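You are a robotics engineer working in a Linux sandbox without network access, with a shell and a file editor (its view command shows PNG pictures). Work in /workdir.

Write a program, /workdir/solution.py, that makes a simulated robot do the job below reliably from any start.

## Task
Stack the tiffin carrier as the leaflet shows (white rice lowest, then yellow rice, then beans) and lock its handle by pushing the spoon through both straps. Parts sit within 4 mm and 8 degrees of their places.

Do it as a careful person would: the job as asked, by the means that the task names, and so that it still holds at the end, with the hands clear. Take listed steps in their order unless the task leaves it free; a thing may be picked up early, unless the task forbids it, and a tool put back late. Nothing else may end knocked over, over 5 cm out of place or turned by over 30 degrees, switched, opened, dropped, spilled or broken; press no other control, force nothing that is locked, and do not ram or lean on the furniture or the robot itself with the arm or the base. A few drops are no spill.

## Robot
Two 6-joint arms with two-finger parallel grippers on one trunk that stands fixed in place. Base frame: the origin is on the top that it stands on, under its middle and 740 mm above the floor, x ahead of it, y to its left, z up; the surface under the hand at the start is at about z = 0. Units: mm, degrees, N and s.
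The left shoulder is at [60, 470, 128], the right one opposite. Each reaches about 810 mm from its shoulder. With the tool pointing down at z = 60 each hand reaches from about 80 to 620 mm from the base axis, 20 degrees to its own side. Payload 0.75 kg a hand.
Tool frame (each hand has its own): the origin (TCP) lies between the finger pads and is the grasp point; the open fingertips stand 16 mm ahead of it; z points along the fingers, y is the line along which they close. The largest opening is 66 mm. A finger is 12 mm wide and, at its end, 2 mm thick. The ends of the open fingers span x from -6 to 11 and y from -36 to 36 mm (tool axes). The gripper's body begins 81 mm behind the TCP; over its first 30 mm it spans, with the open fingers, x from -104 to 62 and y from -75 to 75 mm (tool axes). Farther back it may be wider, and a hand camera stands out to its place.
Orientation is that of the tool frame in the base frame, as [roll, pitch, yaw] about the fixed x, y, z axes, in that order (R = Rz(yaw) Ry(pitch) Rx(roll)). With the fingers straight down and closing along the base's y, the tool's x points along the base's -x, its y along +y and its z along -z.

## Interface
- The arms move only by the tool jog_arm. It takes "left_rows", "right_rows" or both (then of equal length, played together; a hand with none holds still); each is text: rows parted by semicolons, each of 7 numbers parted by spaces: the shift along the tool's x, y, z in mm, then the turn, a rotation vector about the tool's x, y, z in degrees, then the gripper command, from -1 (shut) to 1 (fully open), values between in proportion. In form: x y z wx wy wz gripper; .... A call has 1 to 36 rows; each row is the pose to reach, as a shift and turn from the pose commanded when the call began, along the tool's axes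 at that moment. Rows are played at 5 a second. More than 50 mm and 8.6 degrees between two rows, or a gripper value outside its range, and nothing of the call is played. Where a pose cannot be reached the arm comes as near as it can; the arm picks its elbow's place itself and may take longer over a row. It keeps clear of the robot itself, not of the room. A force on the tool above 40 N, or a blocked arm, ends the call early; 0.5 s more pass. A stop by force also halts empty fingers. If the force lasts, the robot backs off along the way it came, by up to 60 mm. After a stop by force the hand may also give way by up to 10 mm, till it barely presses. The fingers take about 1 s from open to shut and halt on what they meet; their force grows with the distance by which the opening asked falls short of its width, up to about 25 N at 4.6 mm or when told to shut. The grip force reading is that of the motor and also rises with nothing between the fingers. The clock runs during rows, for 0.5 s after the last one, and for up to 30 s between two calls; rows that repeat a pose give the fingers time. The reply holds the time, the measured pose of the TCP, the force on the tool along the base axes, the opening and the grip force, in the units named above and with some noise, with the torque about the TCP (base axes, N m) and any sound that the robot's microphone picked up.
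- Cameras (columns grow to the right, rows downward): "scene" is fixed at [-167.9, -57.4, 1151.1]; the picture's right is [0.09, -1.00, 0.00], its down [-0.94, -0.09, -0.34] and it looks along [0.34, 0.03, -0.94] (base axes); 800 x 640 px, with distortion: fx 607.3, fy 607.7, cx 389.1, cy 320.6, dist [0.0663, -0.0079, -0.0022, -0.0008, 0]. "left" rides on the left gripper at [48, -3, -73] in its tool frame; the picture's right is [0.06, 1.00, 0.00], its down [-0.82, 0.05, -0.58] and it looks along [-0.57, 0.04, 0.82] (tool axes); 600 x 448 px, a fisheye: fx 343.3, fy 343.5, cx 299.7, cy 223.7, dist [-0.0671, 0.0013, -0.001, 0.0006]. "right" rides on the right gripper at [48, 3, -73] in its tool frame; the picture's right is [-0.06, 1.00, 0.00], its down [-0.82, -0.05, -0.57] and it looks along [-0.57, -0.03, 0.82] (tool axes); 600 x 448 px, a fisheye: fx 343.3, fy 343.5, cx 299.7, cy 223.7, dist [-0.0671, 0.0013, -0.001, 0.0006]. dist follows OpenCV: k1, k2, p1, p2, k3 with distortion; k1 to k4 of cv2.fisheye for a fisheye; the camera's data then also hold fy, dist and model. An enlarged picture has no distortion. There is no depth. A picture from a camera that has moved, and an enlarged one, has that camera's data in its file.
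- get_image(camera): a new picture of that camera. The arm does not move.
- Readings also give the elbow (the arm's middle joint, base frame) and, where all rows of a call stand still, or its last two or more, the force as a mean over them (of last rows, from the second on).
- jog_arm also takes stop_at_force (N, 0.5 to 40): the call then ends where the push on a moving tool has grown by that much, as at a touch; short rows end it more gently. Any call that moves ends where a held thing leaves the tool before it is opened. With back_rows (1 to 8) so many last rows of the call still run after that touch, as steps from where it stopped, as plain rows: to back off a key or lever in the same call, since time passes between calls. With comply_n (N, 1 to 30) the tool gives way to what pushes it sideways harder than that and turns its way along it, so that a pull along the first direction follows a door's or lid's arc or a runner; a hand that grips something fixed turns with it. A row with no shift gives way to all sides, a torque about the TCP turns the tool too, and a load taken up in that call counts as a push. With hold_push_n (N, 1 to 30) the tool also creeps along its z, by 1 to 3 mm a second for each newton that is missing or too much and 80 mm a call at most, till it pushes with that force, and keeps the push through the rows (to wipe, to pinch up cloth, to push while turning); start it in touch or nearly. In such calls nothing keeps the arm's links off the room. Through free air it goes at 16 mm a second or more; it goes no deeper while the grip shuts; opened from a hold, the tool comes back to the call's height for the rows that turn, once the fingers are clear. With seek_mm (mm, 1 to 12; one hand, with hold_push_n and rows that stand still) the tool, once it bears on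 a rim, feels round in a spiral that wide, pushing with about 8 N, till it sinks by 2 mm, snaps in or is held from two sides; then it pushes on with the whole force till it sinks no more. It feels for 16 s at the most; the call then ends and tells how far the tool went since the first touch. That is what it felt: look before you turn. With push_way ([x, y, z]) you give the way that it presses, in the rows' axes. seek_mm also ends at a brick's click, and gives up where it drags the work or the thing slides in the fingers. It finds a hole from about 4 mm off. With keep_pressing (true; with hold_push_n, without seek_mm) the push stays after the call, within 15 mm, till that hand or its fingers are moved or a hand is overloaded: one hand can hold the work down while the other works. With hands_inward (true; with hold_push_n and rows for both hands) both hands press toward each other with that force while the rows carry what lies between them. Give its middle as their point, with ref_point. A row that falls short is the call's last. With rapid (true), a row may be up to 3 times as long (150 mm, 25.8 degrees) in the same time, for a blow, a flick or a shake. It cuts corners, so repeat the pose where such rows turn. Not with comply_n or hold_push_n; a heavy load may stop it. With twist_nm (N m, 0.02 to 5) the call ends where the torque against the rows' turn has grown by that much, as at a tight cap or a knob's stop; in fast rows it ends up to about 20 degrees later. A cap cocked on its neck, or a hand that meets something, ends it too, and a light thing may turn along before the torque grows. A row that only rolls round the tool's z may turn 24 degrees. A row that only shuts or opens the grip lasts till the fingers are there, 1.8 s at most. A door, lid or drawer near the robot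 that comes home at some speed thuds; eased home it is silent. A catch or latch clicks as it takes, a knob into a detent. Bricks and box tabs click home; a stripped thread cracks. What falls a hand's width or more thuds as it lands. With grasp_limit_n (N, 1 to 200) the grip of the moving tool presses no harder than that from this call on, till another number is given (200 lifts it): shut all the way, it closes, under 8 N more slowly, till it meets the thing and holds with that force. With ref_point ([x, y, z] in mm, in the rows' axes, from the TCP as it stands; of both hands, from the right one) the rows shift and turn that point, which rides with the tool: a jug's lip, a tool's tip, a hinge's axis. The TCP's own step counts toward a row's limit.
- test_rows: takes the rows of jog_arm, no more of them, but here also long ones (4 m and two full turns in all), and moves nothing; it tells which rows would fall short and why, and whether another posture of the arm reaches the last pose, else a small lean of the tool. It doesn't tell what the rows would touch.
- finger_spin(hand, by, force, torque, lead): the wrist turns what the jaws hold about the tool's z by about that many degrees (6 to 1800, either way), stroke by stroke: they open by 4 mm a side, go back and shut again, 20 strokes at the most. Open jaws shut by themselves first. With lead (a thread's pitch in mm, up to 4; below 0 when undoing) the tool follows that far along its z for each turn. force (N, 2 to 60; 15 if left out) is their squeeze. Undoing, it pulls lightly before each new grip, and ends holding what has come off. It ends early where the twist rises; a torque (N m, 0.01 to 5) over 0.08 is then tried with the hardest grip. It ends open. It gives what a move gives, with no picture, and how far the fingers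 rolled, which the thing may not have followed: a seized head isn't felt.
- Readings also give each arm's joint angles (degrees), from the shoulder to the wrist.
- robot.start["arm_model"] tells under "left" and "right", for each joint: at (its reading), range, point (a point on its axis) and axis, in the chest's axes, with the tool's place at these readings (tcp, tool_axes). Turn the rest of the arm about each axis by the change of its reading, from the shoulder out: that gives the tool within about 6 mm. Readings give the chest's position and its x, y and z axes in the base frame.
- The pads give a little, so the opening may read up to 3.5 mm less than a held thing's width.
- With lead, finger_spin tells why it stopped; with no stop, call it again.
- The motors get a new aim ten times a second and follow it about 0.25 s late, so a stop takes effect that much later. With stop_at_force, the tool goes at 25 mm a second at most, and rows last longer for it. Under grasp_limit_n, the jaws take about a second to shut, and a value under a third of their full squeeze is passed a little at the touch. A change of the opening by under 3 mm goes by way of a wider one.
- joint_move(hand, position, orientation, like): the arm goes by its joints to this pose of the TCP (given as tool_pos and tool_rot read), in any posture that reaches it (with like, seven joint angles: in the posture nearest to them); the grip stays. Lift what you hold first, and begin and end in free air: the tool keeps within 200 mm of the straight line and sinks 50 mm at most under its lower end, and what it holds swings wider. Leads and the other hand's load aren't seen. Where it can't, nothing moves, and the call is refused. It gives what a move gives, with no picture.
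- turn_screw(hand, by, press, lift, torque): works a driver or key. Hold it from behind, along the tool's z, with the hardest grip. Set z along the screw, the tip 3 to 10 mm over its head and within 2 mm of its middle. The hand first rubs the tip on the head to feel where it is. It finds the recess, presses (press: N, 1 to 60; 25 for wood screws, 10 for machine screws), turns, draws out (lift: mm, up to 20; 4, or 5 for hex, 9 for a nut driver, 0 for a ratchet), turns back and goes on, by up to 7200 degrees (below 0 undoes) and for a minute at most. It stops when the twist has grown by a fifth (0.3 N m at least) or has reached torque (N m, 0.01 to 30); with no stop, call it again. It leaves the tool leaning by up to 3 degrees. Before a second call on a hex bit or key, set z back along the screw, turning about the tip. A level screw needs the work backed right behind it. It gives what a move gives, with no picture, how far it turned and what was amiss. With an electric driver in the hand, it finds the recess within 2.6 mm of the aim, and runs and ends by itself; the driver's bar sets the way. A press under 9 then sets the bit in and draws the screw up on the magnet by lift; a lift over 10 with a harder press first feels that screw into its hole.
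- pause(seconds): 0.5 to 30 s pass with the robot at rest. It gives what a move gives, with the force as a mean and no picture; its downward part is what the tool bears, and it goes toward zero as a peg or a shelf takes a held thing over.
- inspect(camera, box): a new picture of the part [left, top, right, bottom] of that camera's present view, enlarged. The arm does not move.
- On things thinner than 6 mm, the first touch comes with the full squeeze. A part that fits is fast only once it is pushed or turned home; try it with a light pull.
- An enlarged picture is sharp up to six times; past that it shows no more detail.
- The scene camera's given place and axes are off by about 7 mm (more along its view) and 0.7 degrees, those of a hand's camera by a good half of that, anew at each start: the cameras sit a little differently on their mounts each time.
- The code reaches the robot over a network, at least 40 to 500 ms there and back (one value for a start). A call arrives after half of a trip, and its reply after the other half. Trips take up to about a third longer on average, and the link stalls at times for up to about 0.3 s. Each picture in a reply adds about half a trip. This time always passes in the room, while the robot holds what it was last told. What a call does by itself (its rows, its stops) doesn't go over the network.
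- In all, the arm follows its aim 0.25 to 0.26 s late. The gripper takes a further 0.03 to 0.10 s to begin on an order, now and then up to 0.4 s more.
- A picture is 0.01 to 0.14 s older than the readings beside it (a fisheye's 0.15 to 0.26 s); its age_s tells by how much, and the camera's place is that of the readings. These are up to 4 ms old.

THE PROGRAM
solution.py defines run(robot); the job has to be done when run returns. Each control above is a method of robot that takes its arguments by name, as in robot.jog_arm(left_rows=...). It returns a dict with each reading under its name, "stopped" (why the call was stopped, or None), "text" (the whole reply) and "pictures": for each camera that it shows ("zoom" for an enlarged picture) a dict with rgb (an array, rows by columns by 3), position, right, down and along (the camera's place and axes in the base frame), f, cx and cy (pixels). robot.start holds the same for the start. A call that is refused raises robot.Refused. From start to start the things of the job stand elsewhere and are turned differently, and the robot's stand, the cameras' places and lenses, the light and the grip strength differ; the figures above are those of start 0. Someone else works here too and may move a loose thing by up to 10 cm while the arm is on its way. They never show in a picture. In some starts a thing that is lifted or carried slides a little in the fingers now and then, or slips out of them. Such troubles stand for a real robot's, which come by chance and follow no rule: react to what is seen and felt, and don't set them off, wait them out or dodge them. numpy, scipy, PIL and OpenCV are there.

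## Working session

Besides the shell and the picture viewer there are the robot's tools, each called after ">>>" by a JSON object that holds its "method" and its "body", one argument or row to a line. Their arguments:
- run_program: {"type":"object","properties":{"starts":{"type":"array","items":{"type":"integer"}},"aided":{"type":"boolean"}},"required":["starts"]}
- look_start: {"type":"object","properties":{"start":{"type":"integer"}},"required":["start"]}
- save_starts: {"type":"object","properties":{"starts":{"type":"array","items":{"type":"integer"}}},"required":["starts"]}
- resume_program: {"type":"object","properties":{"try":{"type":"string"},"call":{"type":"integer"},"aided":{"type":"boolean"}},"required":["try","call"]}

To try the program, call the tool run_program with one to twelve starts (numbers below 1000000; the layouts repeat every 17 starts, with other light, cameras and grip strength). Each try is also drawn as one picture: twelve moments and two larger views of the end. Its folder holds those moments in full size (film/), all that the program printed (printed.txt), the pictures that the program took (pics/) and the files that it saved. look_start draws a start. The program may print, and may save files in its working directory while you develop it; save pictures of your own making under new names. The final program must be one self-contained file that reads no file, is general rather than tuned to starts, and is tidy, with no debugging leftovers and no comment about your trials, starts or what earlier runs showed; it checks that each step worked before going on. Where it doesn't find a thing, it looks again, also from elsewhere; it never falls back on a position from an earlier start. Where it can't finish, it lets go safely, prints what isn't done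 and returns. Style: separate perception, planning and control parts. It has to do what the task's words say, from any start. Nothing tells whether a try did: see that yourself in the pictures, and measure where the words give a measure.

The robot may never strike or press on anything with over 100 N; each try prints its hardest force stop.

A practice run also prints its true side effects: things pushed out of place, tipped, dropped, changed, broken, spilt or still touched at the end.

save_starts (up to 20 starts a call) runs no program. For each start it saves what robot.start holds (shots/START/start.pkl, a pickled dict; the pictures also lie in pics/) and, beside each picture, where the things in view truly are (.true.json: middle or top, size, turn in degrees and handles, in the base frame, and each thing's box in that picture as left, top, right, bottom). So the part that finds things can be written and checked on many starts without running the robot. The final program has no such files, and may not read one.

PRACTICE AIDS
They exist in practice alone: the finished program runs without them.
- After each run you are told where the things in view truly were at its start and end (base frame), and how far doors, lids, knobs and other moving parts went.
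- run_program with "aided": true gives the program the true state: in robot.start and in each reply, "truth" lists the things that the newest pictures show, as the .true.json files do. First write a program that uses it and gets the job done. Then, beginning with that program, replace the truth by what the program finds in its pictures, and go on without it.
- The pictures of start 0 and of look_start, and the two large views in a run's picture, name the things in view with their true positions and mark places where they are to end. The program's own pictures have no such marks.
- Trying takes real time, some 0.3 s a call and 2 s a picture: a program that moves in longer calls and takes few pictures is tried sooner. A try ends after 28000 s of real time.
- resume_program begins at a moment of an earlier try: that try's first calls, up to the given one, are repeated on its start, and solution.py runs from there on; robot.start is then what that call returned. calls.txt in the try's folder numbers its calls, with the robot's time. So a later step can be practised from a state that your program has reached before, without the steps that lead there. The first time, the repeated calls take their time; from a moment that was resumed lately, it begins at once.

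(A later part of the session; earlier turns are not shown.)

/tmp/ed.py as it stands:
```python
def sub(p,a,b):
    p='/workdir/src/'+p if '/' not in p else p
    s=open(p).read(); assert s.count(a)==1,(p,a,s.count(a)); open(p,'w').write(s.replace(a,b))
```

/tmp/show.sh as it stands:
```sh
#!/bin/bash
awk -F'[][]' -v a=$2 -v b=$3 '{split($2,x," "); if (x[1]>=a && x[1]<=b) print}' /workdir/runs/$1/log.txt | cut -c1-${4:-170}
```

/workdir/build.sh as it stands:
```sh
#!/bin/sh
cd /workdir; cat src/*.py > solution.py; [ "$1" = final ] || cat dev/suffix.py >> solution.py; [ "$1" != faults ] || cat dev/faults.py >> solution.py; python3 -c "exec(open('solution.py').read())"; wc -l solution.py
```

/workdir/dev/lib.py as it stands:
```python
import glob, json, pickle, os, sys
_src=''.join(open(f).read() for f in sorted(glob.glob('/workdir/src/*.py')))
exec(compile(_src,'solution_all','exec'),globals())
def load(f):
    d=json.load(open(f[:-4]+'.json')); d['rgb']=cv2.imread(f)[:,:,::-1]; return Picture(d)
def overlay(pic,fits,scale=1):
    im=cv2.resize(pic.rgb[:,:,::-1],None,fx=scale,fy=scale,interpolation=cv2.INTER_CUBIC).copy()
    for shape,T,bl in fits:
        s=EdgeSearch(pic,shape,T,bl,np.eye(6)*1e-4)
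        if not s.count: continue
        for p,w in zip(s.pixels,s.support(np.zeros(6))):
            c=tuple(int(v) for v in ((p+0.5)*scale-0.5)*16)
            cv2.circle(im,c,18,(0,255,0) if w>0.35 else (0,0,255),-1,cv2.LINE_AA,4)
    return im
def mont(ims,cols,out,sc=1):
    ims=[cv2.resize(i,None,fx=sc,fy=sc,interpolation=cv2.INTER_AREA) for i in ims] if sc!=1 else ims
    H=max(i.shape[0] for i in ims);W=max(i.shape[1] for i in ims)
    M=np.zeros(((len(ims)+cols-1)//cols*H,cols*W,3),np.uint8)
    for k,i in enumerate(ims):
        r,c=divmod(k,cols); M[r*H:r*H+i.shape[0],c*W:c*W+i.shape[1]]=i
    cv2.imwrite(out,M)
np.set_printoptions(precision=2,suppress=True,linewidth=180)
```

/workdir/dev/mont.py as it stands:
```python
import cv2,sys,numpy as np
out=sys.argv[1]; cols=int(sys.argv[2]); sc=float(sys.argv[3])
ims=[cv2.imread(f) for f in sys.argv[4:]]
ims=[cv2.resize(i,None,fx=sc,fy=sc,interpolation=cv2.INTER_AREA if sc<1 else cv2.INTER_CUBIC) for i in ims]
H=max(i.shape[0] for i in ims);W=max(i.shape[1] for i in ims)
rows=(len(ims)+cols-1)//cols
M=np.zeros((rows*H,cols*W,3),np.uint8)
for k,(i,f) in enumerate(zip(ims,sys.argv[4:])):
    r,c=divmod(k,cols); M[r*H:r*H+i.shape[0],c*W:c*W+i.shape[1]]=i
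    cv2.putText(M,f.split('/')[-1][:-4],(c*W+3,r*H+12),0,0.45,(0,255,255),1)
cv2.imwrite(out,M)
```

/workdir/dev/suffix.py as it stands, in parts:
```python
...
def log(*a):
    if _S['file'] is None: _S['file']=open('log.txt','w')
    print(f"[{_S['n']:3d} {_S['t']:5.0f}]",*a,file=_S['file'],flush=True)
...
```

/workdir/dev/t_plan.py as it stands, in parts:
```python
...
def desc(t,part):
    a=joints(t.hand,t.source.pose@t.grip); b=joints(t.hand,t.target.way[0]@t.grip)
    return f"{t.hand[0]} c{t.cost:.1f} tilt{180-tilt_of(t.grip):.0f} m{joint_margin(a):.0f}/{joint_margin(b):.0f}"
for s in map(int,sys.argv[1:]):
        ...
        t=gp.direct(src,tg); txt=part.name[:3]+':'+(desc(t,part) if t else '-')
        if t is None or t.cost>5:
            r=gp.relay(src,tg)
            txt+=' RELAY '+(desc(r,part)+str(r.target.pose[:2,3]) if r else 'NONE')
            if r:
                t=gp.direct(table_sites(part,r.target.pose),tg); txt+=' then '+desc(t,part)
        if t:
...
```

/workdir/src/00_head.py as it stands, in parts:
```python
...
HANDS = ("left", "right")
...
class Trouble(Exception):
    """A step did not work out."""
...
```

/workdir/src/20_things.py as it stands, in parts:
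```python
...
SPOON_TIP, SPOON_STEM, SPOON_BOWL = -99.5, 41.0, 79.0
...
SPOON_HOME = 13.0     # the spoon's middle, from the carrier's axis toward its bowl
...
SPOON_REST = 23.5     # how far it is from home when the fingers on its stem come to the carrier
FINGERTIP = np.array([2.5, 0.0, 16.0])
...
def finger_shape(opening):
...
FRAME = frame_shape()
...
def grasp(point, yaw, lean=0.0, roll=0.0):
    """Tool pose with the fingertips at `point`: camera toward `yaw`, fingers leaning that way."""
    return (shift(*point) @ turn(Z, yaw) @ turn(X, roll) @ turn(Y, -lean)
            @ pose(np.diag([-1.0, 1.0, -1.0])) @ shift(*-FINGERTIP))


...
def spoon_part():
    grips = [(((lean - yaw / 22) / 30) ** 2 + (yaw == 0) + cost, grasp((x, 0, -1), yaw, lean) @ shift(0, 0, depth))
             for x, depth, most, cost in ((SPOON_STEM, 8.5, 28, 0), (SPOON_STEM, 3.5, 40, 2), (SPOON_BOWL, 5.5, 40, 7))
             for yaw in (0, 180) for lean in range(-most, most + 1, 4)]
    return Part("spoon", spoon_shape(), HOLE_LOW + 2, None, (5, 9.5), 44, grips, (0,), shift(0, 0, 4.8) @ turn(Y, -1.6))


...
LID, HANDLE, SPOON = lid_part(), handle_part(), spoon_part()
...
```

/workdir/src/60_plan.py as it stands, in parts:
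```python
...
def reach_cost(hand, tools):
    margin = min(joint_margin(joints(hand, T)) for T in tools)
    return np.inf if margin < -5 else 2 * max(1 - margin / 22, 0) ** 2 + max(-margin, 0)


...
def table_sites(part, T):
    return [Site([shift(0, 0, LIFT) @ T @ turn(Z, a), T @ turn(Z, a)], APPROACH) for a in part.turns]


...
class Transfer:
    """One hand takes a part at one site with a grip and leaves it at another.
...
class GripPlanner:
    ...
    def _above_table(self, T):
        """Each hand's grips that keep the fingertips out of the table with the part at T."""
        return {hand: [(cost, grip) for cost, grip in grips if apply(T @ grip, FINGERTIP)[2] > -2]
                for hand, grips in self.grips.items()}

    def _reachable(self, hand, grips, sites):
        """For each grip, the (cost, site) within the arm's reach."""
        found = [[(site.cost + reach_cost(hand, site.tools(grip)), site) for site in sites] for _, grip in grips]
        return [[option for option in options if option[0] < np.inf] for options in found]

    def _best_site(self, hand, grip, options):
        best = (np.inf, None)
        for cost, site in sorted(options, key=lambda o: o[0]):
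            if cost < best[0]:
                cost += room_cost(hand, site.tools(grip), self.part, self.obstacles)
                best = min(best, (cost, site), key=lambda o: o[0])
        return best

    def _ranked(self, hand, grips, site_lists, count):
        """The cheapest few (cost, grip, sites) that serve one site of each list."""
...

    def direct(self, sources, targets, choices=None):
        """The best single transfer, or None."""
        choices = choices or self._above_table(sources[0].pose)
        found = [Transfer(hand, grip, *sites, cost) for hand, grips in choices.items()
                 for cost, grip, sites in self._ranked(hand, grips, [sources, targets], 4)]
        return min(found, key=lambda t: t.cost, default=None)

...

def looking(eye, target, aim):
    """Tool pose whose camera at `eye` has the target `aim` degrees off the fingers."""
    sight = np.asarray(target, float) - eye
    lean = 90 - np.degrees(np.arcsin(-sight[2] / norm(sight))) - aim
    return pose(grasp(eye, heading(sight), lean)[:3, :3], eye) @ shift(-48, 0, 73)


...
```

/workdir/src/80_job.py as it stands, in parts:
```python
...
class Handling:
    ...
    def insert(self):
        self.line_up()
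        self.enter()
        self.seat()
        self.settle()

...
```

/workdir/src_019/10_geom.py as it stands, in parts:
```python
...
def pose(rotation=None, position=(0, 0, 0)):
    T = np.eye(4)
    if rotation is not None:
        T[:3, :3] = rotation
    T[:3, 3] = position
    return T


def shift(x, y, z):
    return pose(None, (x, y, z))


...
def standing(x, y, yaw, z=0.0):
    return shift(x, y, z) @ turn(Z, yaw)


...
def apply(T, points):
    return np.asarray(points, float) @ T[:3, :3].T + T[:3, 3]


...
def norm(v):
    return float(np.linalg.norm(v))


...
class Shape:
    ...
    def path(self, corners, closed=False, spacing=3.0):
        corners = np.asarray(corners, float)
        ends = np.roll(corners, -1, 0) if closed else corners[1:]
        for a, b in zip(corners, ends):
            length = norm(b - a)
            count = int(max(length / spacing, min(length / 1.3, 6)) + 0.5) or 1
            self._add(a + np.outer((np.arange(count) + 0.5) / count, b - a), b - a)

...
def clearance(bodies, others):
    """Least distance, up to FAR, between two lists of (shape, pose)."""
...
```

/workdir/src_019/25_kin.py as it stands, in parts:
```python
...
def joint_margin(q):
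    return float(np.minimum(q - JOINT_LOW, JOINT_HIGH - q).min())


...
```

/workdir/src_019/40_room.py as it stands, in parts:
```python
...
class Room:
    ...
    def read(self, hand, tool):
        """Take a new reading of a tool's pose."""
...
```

```bash
cat /tmp/bash_jobs.1000/6a9707736189/stdout /tmp/bash_jobs.1000/6a9707736189/stderr | cut -c1-260
```

```text
2276 solution.py
0 61s whi:r c0.3 t0 m36/22 | yel:l c3.8 t8 m40/4 | bea:r c0.0 t0 m31/25 | lid:r c2.6 t0 m29/23 | han:l c0.9 t18 m45/14 | spo:r c5.6 t4 m14/35 RELAY r c9.5 t4 m19/37[ 370. -100.] then r c5.8 t4 m34/36
1 66s whi:l c1.2 t0 m24/7 | yel:l c0.8 t0 m36/10 | bea:l c0.3 t8 m29/23 | lid:r c8.4 t40 m27/13 RELAY r c6.6 t8 m44/26[270.  50.] then l c3.4 t8 m40/14 | han:l c0.5 t11 m30/15 | spo:- RELAY r c9.6 t0 m20/41[220. -50.] then l c5.9 t0 m26/36
2 57s whi:l c0.9 t0 m14/17 | yel:l c0.3 t0 m27/19 | bea:l c0.1 t0 m38/20 | lid:l c3.9 t16 m15/43 | han:l c0.1 t8 m25/25 | spo:- RELAY r c9.6 t4 m19/28[270.   0.] then l c5.9 t0 m24/40
3 76s whi:r c5.6 t32 m21/23 RELAY r c6.5 t0 m47/38[170. -50.] then l c4.5 t32 m33/21 | yel:l c4.1 t24 m21/12 | bea:l c2.5 t24 m31/19 | lid:r c4.9 t24 m30/23 | han:l c3.1 t33 m12/20 | spo:r c5.3 t4 m21/38 RELAY r c9.8 t4 m22/27[270.  50.] then r c5.9 t4 m25/37
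4 71s whi:l c2.9 t0 m17/6 | yel:l c0.8 t0 m45/11 | bea:l c0.3 t8 m32/24 | lid:r c5.2 t24 m30/17 RELAY r c6.2 t24 m30/19[220. 150.] then l c3.2 t8 m24/17 | han:l c0.4 t11 m23/16 | spo:- RELAY r c9.6 t8 m26/36[220.  50.] then l c5.9 t0 m30/37
5 95s whi:r c5.3 t32 m44/14 RELAY r c0.8 t0 m49/52[170. -50.] then l c0.4 t0 m36/18 | yel:l c0.3 t0 m45/19 | bea:l c0.1 t0 m35/20 | lid:r c4.8 t24 m28/23 | han:l c0.1 t0 m47/18 | spo:r c5.4 t8 m22/35 RELAY r c9.8 t8 m23/24[ 120. -100.] then l c6.0 t4 m18/42 NO
6 83s whi:- RELAY r c0.9 t0 m46/30[120. 100.] then l c0.5 t0 m44/16 | yel:l c0.3 t0 m37/18 | bea:l c0.1 t0 m31/20 | lid:- RELAY r c5.4 t0 m34/25[320.   0.] then l c2.7 t0 m23/18 | han:l c1.3 t22 m18/20 | spo:- RELAY r c9.6 t4 m16/24[320.   0.] then l c5.9 t0 m
7 98s whi:l c2.9 t0 m40/-1 | yel:l c1.4 t0 m35/8 | bea:l c0.4 t8 m22/21 | lid:r c5.4 t24 m33/10 RELAY r c7.1 t0 m35/51[ 220. -100.] then l c3.7 t16 m23/29 | han:l c0.5 t16 m31/17 | spo:r c5.5 t8 m20/42 RELAY r c9.6 t8 m21/21[170. -50.] then l c5.9 t0 m26/37
8 99s whi:l c3.7 t0 m17/20 | yel:l c0.3 t0 m42/22 | bea:l c0.0 t0 m33/23 | lid:r c10.2 t40 m27/5 RELAY r c5.3 t0 m29/26[320.   0.] then l c2.6 t0 m23/28 | han:l c0.0 t0 m33/23 | spo:r c7.2 t20 m14/48 RELAY r c7.7 t16 m19/29[370.  50.] then r c7.0 t20 m29/48
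9 83s whi:r c0.7 t0 m47/13 | yel:- RELAY l c0.9 t0 m24/32[270. -50.] then r c0.5 t0 m26/15 | bea:l c8.8 t40 m27/3 RELAY l c0.3 t0 m43/32[270. -50.] then r c0.2 t0 m31/17 | lid:r c3.2 t8 m32/21 | han:r c0.6 t18 m18/26 | spo:r c5.3 t4 m34/31 RELAY r c9.5 t4 m34/
10 72s whi:l c2.0 t0 m21/19 | yel:l c0.3 t0 m26/21 | bea:l c3.4 t24 m15/50 | lid:r c4.1 t16 m41/16 | han:l c0.0 t0 m44/20 | spo:r c5.3 t4 m31/41 RELAY r c9.6 t8 m31/26[320. -50.] then r c5.9 t0 m28/37
11 104s whi:l c0.5 t0 m22/24 | yel:l c0.3 t0 m44/25 | bea:l c0.0 t0 m32/27 | lid:l c7.9 t40 m9/54 RELAY r c5.3 t0 m46/24[220.  50.] then l c2.6 t0 m40/27 | han:l c0.0 t0 m46/23 | spo:- RELAY r c9.6 t8 m30/26[320.  50.] then l c5.9 t0 m31/39
12 47s whi:l c0.5 t0 m31/16 | yel:l c0.3 t0 m48/18 | bea:l c0.1 t0 m46/20 | lid:r c2.6 t0 m26/20 | han:l c0.2 t8 m43/21 | spo:r c5.5 t4 m34/25 RELAY r c9.7 t8 m30/29[ 270. -150.] then r c6.0 t4 m39/17
13 69s whi:l c7.7 t40 m18/9 RELAY r c8.1 t0 m49/36[370. -50.] then l c5.8 t40 m27/13 | yel:l c11.6 t32 m39/-2 RELAY l c7.2 t0 m35/17[320. -50.] then l c5.4 t40 m27/12 | bea:l c4.7 t40 m11/19 | lid:r c13.8 t40 m22/12 RELAY r c11.5 t0 m40/28[370. -50.] then l c7
14 84s whi:l c0.5 t0 m22/21 | yel:l c0.3 t0 m26/23 | bea:l c0.0 t0 m32/24 | lid:r c5.2 t24 m28/20 RELAY r c5.3 t0 m37/45[170. -50.] then l c2.6 t0 m24/23 | han:l c0.1 t0 m30/18 | spo:- RELAY r c11.0 t4 m16/27[170. -50.] then l c6.6 t4 m27/18
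15 92s whi:l c0.3 t0 m24/23 | yel:l c1.1 t0 m24/26 | bea:l c0.0 t0 m23/28 | lid:r c6.5 t32 m25/12 RELAY r c5.3 t0 m29/24[220.  50.] then l c2.6 t0 m40/30 | han:l c0.0 t0 m41/26 | spo:- RELAY r c9.5 t8 m16/26[220.   0.] then l c5.8 t4 m31/40
16 69s whi:r c5.6 t40 m43/12 RELAY r c6.5 t0 m45/32[ 120. -200.] then l c5.4 t40 m20/28 | yel:l c4.3 t24 m14/12 | bea:l c2.3 t16 m38/7 | lid:r c4.8 t24 m25/23 | han:l c1.7 t29 m27/17 | spo:r c5.3 t4 m35/43 RELAY r c7.8 t12 m29/29[270. -50.] then r c6.1 t8 m29/
```

```bash
cd /workdir && cat > /tmp/e3.py <<'E'
import sys,re; sys.path.insert(0,'/tmp')
from ed import sub
s=open('/workdir/src/60_plan.py').read()
a=s.index('    def direct(self, sources, targets, choices=None):'); b=s.index('def looking(eye')
new='''    def direct(self, sources, targets):
        """The best single transfer, or None."""
        found = [Transfer(hand, grip, *sites, cost) for hand, grips in self._above_table(sources[0].pose).items()
                 for cost, grip, sites in self._ranked(hand, grips, [sources, targets], 4)]
        return min(found, key=lambda t: t.cost, default=None)

    def next_transfer(self, sources, targets):
        """The transfer to make now, and whether it ends at a target rather than on the table."""
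        direct = self.direct(sources, targets)
        if direct is None or direct.cost > 4.5:
            relay = self.relay(sources, targets)
            if relay and (direct is None or relay.cost < direct.cost - 1.7):
                return relay, False
        if direct is None:
            raise Trouble(f"no grip takes the {self.part.name} to the carrier")
        return direct, True

    def _joined(self, ends, sites):
        """The best transfer between one of each hand's ranked (cost, grip, sites) and one of the sites, or None."""
        best = None
        for hand in HANDS:
            for cost, grip, (end,) in ends[hand]:
                if best is None or cost < best.cost:
                    extra, site = self._best_site(hand, grip, self._reachable(hand, [(0, grip)], sites)[0])
                    if site:
                        transfer = Transfer(hand, grip, end, site, cost + extra)
                        best = transfer if best is None or transfer.cost < best.cost else best
        return best

    def relay(self, sources, targets):
        """The best transfer to a free spot from which a second one reaches the target, with the cost of both."""
        first, second = ({hand: self._ranked(hand, grips, [sites], 8)
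                          for hand, grips in self._above_table(self.part.rest).items()} for sites in (sources, targets))
        period = 360 // len(self.part.turns)
        spots = []
        for x, y, yaw in itertools.product(range(120, 521, 50), range(-400, 401, 50), range(0, period, 30)):
            T = standing(x, y, yaw) @ self.part.rest
            sites = table_sites(self.part, T)
            hope = sum(min([cost + reach_cost(hand, [site.pose @ grip]) for hand in HANDS
                            for cost, grip, _ in ends[hand][:3] for site in sites[::len(sites) // 8 + 1]], default=np.inf)
                       for ends in (first, second))
            if hope < np.inf and clearance([(self.part.shape, T)], self.obstacles) > 35:
                spots.append((hope + norm(T[:3, 3] - targets[0].pose[:3, 3]) / 1000, sites))
        found = []
        for _, sites in sorted(spots, key=lambda s: s[0])[:25]:
            onward = self._joined(second, sites)
            there = onward and self._joined(first, sites)
            if there:
                there.cost += onward.cost
                found.append(there)
        return min(found, key=lambda t: t.cost, default=None)


'''
open('/workdir/src/60_plan.py','w').write(s[:a]+new+s[b:])
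sub('20_things.py','''    grips = [(((lean - yaw / 22) / 30) ** 2 + (yaw == 0) + cost, grasp((x, 0, -1), yaw, lean) @ shift(0, 0, depth))
             for x, depth, most, cost in ((SPOON_STEM, 8.5, 28, 0), (SPOON_STEM, 3.5, 40, 2), (SPOON_BOWL, 5.5, 40, 7))
             for yaw in (0, 180) for lean in range(-most, most + 1, 4)]
''','''    """On its block the spoon can be taken deeper than on the table, where the fingertips touch."""
    grips = [(((lean - yaw / 22) / 30) ** 2 + (yaw == 0) + cost,
              grasp((x, 0, -1), yaw, lean) @ shift(0, 0, depth - abs(lean) / 25))
             for x, depth, most, cost in ((SPOON_STEM, 9, 28, 0), (SPOON_STEM, 6, 40, 1), (SPOON_BOWL, 7, 40, 8))
             for yaw in (0, 180) for lean in range(-most, most + 1, 4)]
''')
sub('/workdir/dev/t_plan.py','''m{joint_margin(a):.0f}/{joint_margin(b):.0f}"''','''m{joint_margin(a):.0f}/{joint_margin(b):.0f}"+(str(apply(t.grip,FINGERTIP)[::2].round()) if part is SPOON else '')''')
sub('/workdir/dev/t_plan.py','if t is None or t.cost>5:','if t is None or t.cost>4.5:')
sub('/workdir/dev/t_plan.py','''            txt+=' RELAY '+(desc(r,part)+str(r.target.pose[:2,3]) if r else 'NONE')
            if r:
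''','''            if r and (t is None or r.cost<t.cost-1.7):
                txt+=' RELAY '+desc(r,part)
''')
E
python3 /tmp/e3.py && ./build.sh && cd dev && (timeout 570 python3 t_plan.py 0 1 3 5 8 13 15 > /tmp/p1.txt & timeout 570 python3 t_plan.py 2 6 7 9 11 14 16 > /tmp/p2.txt; wait; cat /tmp/p1.txt /tmp/p2.txt | sed 's/ r[0-9]([0-9]*s)//g; s/tilt/t/g; s/ m[0-9-]*.[0-9-]*//g')
```

```text
2289 solution.py
0 32s whi:r c0.3 t0 | yel:l c3.8 t8 | bea:r c0.0 t0 | lid:r c2.6 t0 | han:l c0.9 t18 | spo:r c5.1 t0[41. -7.]
1 23s whi:l c1.2 t0 | yel:l c0.8 t0 | bea:l c0.3 t8 | lid:r c8.4 t40 RELAY r c3.4 t0 then l c3.4 t8 | han:l c0.5 t11 | spo:- RELAY r c6.1 t4[41. -7.] then l c5.0 t4[41. -7.]
3 33s whi:r c5.6 t32 | yel:l c4.1 t24 | bea:l c2.5 t24 | lid:r c4.9 t24 | han:l c3.1 t33 | spo:r c5.0 t4[41. -7.]
5 51s whi:r c5.3 t32 RELAY r c0.4 t0 then l c0.4 t0 | yel:l c0.3 t0 | bea:l c0.1 t0 | lid:r c4.8 t24 | han:l c0.1 t0 | spo:r c5.3 t4[41. -7.]
8 46s whi:l c3.7 t0 | yel:l c0.3 t0 | bea:l c0.0 t0 | lid:r c10.2 t40 RELAY r c2.6 t0 then l c2.6 t0 | han:l c0.0 t0 | spo:r c7.1 t20[39. -6.]
13 34s whi:l c7.7 t40 RELAY r c5.8 t0 then l c5.8 t40 | yel:l c11.6 t32 RELAY l c5.5 t0 then l c5.5 t40 | bea:l c4.7 t40 | lid:r c13.8 t40 RELAY r c7.0 t0 then l c7.0 t40 | han:l c4.1 t33 | spo:r c21.6 t32[38. -5.] RELAY r c7.8 t4[41. -7.] then l c6.5 t16[40. -6.]
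15 37s whi:l c0.3 t0 | yel:l c1.1 t0 | bea:l c0.0 t0 | lid:r c6.5 t32 RELAY r c2.6 t0 then l c2.6 t0 | han:l c0.0 t0 | spo:- RELAY r c6.5 t4[41. -7.] then l c5.0 t4[41. -7.]
2 26s whi:l c0.9 t0 | yel:l c0.3 t0 | bea:l c0.1 t0 | lid:l c3.9 t16 | han:l c0.1 t8 | spo:- RELAY r c6.2 t4[41. -7.] then l c5.0 t4[41. -7.]
6 34s whi:- RELAY r c0.5 t0 then l c0.5 t0 | yel:l c0.3 t0 | bea:l c0.1 t0 | lid:- RELAY r c2.7 t0 then l c2.7 t0 | han:l c1.3 t22 | spo:- RELAY r c6.4 t4[41. -7.] then l c5.0 t4[41. -7.]
7 28s whi:l c2.9 t0 | yel:l c1.4 t0 | bea:l c0.4 t8 | lid:r c5.4 t24 RELAY r c3.7 t0 then l c3.7 t8 | han:l c0.5 t16 | spo:r c5.4 t8[40. -7.]
9 42s whi:r c0.7 t0 | yel:- RELAY l c0.5 t0 then r c0.5 t0 | bea:l c8.8 t40 RELAY l c0.2 t0 then r c0.2 t0 | lid:r c3.2 t8 | han:r c0.6 t18 | spo:r c5.0 t4[41. -7.]
11 42s whi:l c0.5 t0 | yel:l c0.3 t0 | bea:l c0.0 t0 | lid:l c7.9 t40 RELAY r c2.6 t0 then l c2.6 t0 | han:l c0.0 t0 | spo:- RELAY r c6.0 t8[40. -7.] then l c5.0 t4[41. -7.]
14 39s whi:l c0.5 t0 | yel:l c0.3 t0 | bea:l c0.0 t0 | lid:r c5.2 t24 RELAY r c2.6 t0 then l c2.6 t0 | han:l c0.1 t0 | spo:- RELAY r c7.4 t4[41. -7.] then l c5.9 t4[41. -7.]
16 33s whi:r c5.6 t40 | yel:l c4.3 t24 | bea:l c2.3 t16 | lid:r c4.8 t24 | han:l c1.7 t29 | spo:r c5.0 t4[41. -7.]
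```

```bash
cd /workdir && cat > /tmp/e4.py <<'E'
import sys,re; sys.path.insert(0,'/tmp')
from ed import sub
sub('20_things.py','(SPOON_STEM, 6, 40, 1), (SPOON_BOWL, 7, 40, 8)','(SPOON_STEM, 6, 40, 3), (SPOON_BOWL, 7, 40, 10)')
sub('60_plan.py','''        first, second = ({hand: self._ranked(hand, grips, [sites], 8)
                          for hand, grips in self._above_table(self.part.rest).items()} for sites in (sources, targets))''','''        first, second = ({hand: self._ranked(hand, grips, [sites], 8) for hand, grips in self._above_table(T).items()}
                         for T, sites in ((sources[0].pose, sources), (self.part.rest, targets)))''')
E
python3 /tmp/e4.py && ./build.sh && cd dev && cat > /tmp/t1.py <<'E'
from truth import *
for c,g in SPOON.grips[15:30:2]:
    T=shift(SPOON_HOME+SPOON_REST,0,172)@g
    print(round(c,1),apply(g,FINGERTIP).round(1),[round(clearance([(finger_shape(o),T)],[b]),1) for o in (5,44) for b in ((HANDLE.shape,shift(0,0,165)),(FRAME,np.eye(4)))])
E
cp /tmp/t1.py t1.py; python3 t1.py; rm t1.py; (timeout 500 python3 t_plan.py 0 1 8 13 > /tmp/p1.txt & timeout 500 python3 t_plan.py 7 10 14 16 > /tmp/p2.txt; wait; cat /tmp/p1.txt /tmp/p2.txt | sed 's/ r[0-9]([0-9]*s)//g; s/tilt/t/g; s/ m[0-9-]*.[0-9-]*//g; s/whi.*spo/spo/')
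```

```text
2289 solution.py
1.5 [44.7 -0.  -8. ] [np.float64(-4.2), np.float64(0.8), np.float64(6.1), np.float64(14.7)]
0.9 [43.8 -0.  -8.7] [np.float64(-2.1), np.float64(0.6), np.float64(5.9), np.float64(14.5)]
0.5 [42.8 -0.  -9.3] [np.float64(0.6), np.float64(2.1), np.float64(5.8), np.float64(14.2)]
0.2 [41.6 -0.  -9.8] [np.float64(3.6), np.float64(5.0), np.float64(5.6), np.float64(14.0)]
0.0 [40.4  0.  -9.8] [np.float64(4.8), np.float64(7.8), np.float64(5.5), np.float64(13.7)]
0.0 [39.2  0.  -9.3] [np.float64(4.8), np.float64(10.3), np.float64(5.3), np.float64(13.4)]
0.2 [38.2  0.  -8.7] [np.float64(4.0), np.float64(12.4), np.float64(5.1), np.float64(12.4)]
0.4 [37.3  0.  -8. ] [np.float64(3.4), np.float64(11.8), np.float64(5.0), np.float64(12.8)]
0 34s spo:r c6.0 t8[ 40. -10.]
1 23s spo:- RELAY r c7.1 t4[ 40. -10.] then l c7.0 t4[41. -7.]
8 45s spo:r c7.6 t20[38. -9.]
13 42s spo:r c23.6 t32[38. -5.] RELAY r c8.8 t4[ 42. -10.] then l c8.5 t16[40. -6.]
7 31s spo:r c5.6 t8[ 40. -10.]
10 36s spo:r c5.5 t8[ 40. -10.]
14 49s spo:- RELAY r c8.5 t8[ 42. -10.] then l c7.9 t4[41. -7.]
16 37s spo:r c5.5 t8[ 40. -10.]
```

```bash
cd /workdir && cat > /tmp/h.py <<'E'
import sys; sys.path.insert(0,'/workdir/dev')
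from lib import *
ims=[]
for R,n0 in (('019_start68',None),('019_start73',283),('019_start79',None)):
    R='/workdir/runs/'+R
    L=open(R+'/log.txt').read().split('\n')
    for l in L:
        if 'FAULT' in l or 'not found' in l or 'search' in l: print(l[:70],end=' | ')
        if 'not found' in l: break
    print(os.listdir(R)[:0],len(glob.glob(R+'/pics/*')),os.path.exists(R+'/calls.txt'))
E
python3 /tmp/h.py; ls runs/019_start68 runs/019_start73 | grep -v ov_; ls runs/019_start68/pics | tail -3
```

```text
[240   433] == FAULT ('fall', 'handle', 100) [322.8  56.5 251.3] | [247   442] == search  handle | [335   606] == TROUBLE not found: handle | [] 748 True
[264   591] == search  handle | [286   646] == search  handle | [377   828] == TROUBLE not found: handle | [] 814 False
[148   265] == FAULT ('fall', 'beans', 100) [298.3 350.4 139.6] | [163   291] == search  beans | [180   327] == search  beans | [269   544] == search  lid | [341   693] == FAULT ('drop', 'handle', 210) | [392   838] == search  spoon | [442   932] == search  spoon | [529  1086] == TROUBLE not found: spoon | [] 760 False
runs/019_start68:
calls.txt
film
film.png
log.txt
pics
printed.txt
solution.py

runs/019_start73:
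log.txt
pics
printed.txt
solution.py
803_left.png
805_left.json
805_left.png
```

```bash
cd /workdir && for s in 68 73; do ls runs/019_start$s/pics | grep "left.png\|right.png" | awk -F_ '$1>230 && $1<345' | tr '\n' ' '; echo; done; /tmp/show.sh 019_start68 240 262 150 | grep -v "move\|wide"|head -20;  /tmp/show.sh 019_start73 283 300 150 | grep -v "move\|wide"|head -20
```

```text
261_left.png 292_left.png 296_right.png 300_left.png 302_left.png 304_left.png 306_left.png 309_left.png 312_right.png 314_right.png 317_right.png 321_right.png 324_right.png 327_left.png 329_left.png 331_left.png 333_left.png 335_left.png 339_right.png 341_right.png 343_right.png 
292_right.png 306_left.png 331_left.png 335_right.png 339_left.png 341_left.png 344_left.png 
[240   433] == FAULT ('fall', 'handle', 100) [322.8  56.5 251.3]
[241   435]  jaws left 48 -> 48.0
[242   437]  jaws left 0 -> 0.2
[242   437] == TROUBLE injected
[242   437] == recover handle
[242   437] == release handle 24.0
[243   439]  jaws left 38 -> 38.1
[246   442] == identify None [225.1 -57.5]  handle: n395 0.14 0.14 0.11
[247   442] == identify None [225.1 -57.5]  handle: n184 0.15 0.14 0.10
[247   442] == search  handle
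[247   442] == park  right
[251   459] == park  left
[255   477] == park  right
[258   484] == park  right
[260   487] == park  right
[262   489] == park  right
left_tool_pos: [296.0, 97.7, 183.2]
[283   639] == TROUBLE the left arm was stopped: stopped in row 9 (left hand): the held thing left the tool; the commanded pose is now the measured on
[283   639] == recover handle
[283   639] == release handle 24.0
[284   641]  jaws left 38 -> 38.1
[286   646] == search  handle
[286   646] == park  right
[290   663] == park  left
[294   681] == park  right
[297   690] == park  right
[300   693] == identify None [ 330. -215.]  handle: n0 0.00
[300   693] == park  right
```

```bash
cd /workdir && python3 dev/mont.py /tmp/m.png 3 0.8 runs/019_start68/pics/292_left.png runs/019_start68/pics/296_right.png runs/019_start68/pics/302_left.png runs/019_start73/pics/331_left.png runs/019_start73/pics/335_right.png runs/019_start73/pics/341_left.png
```

```text
(no output)
```

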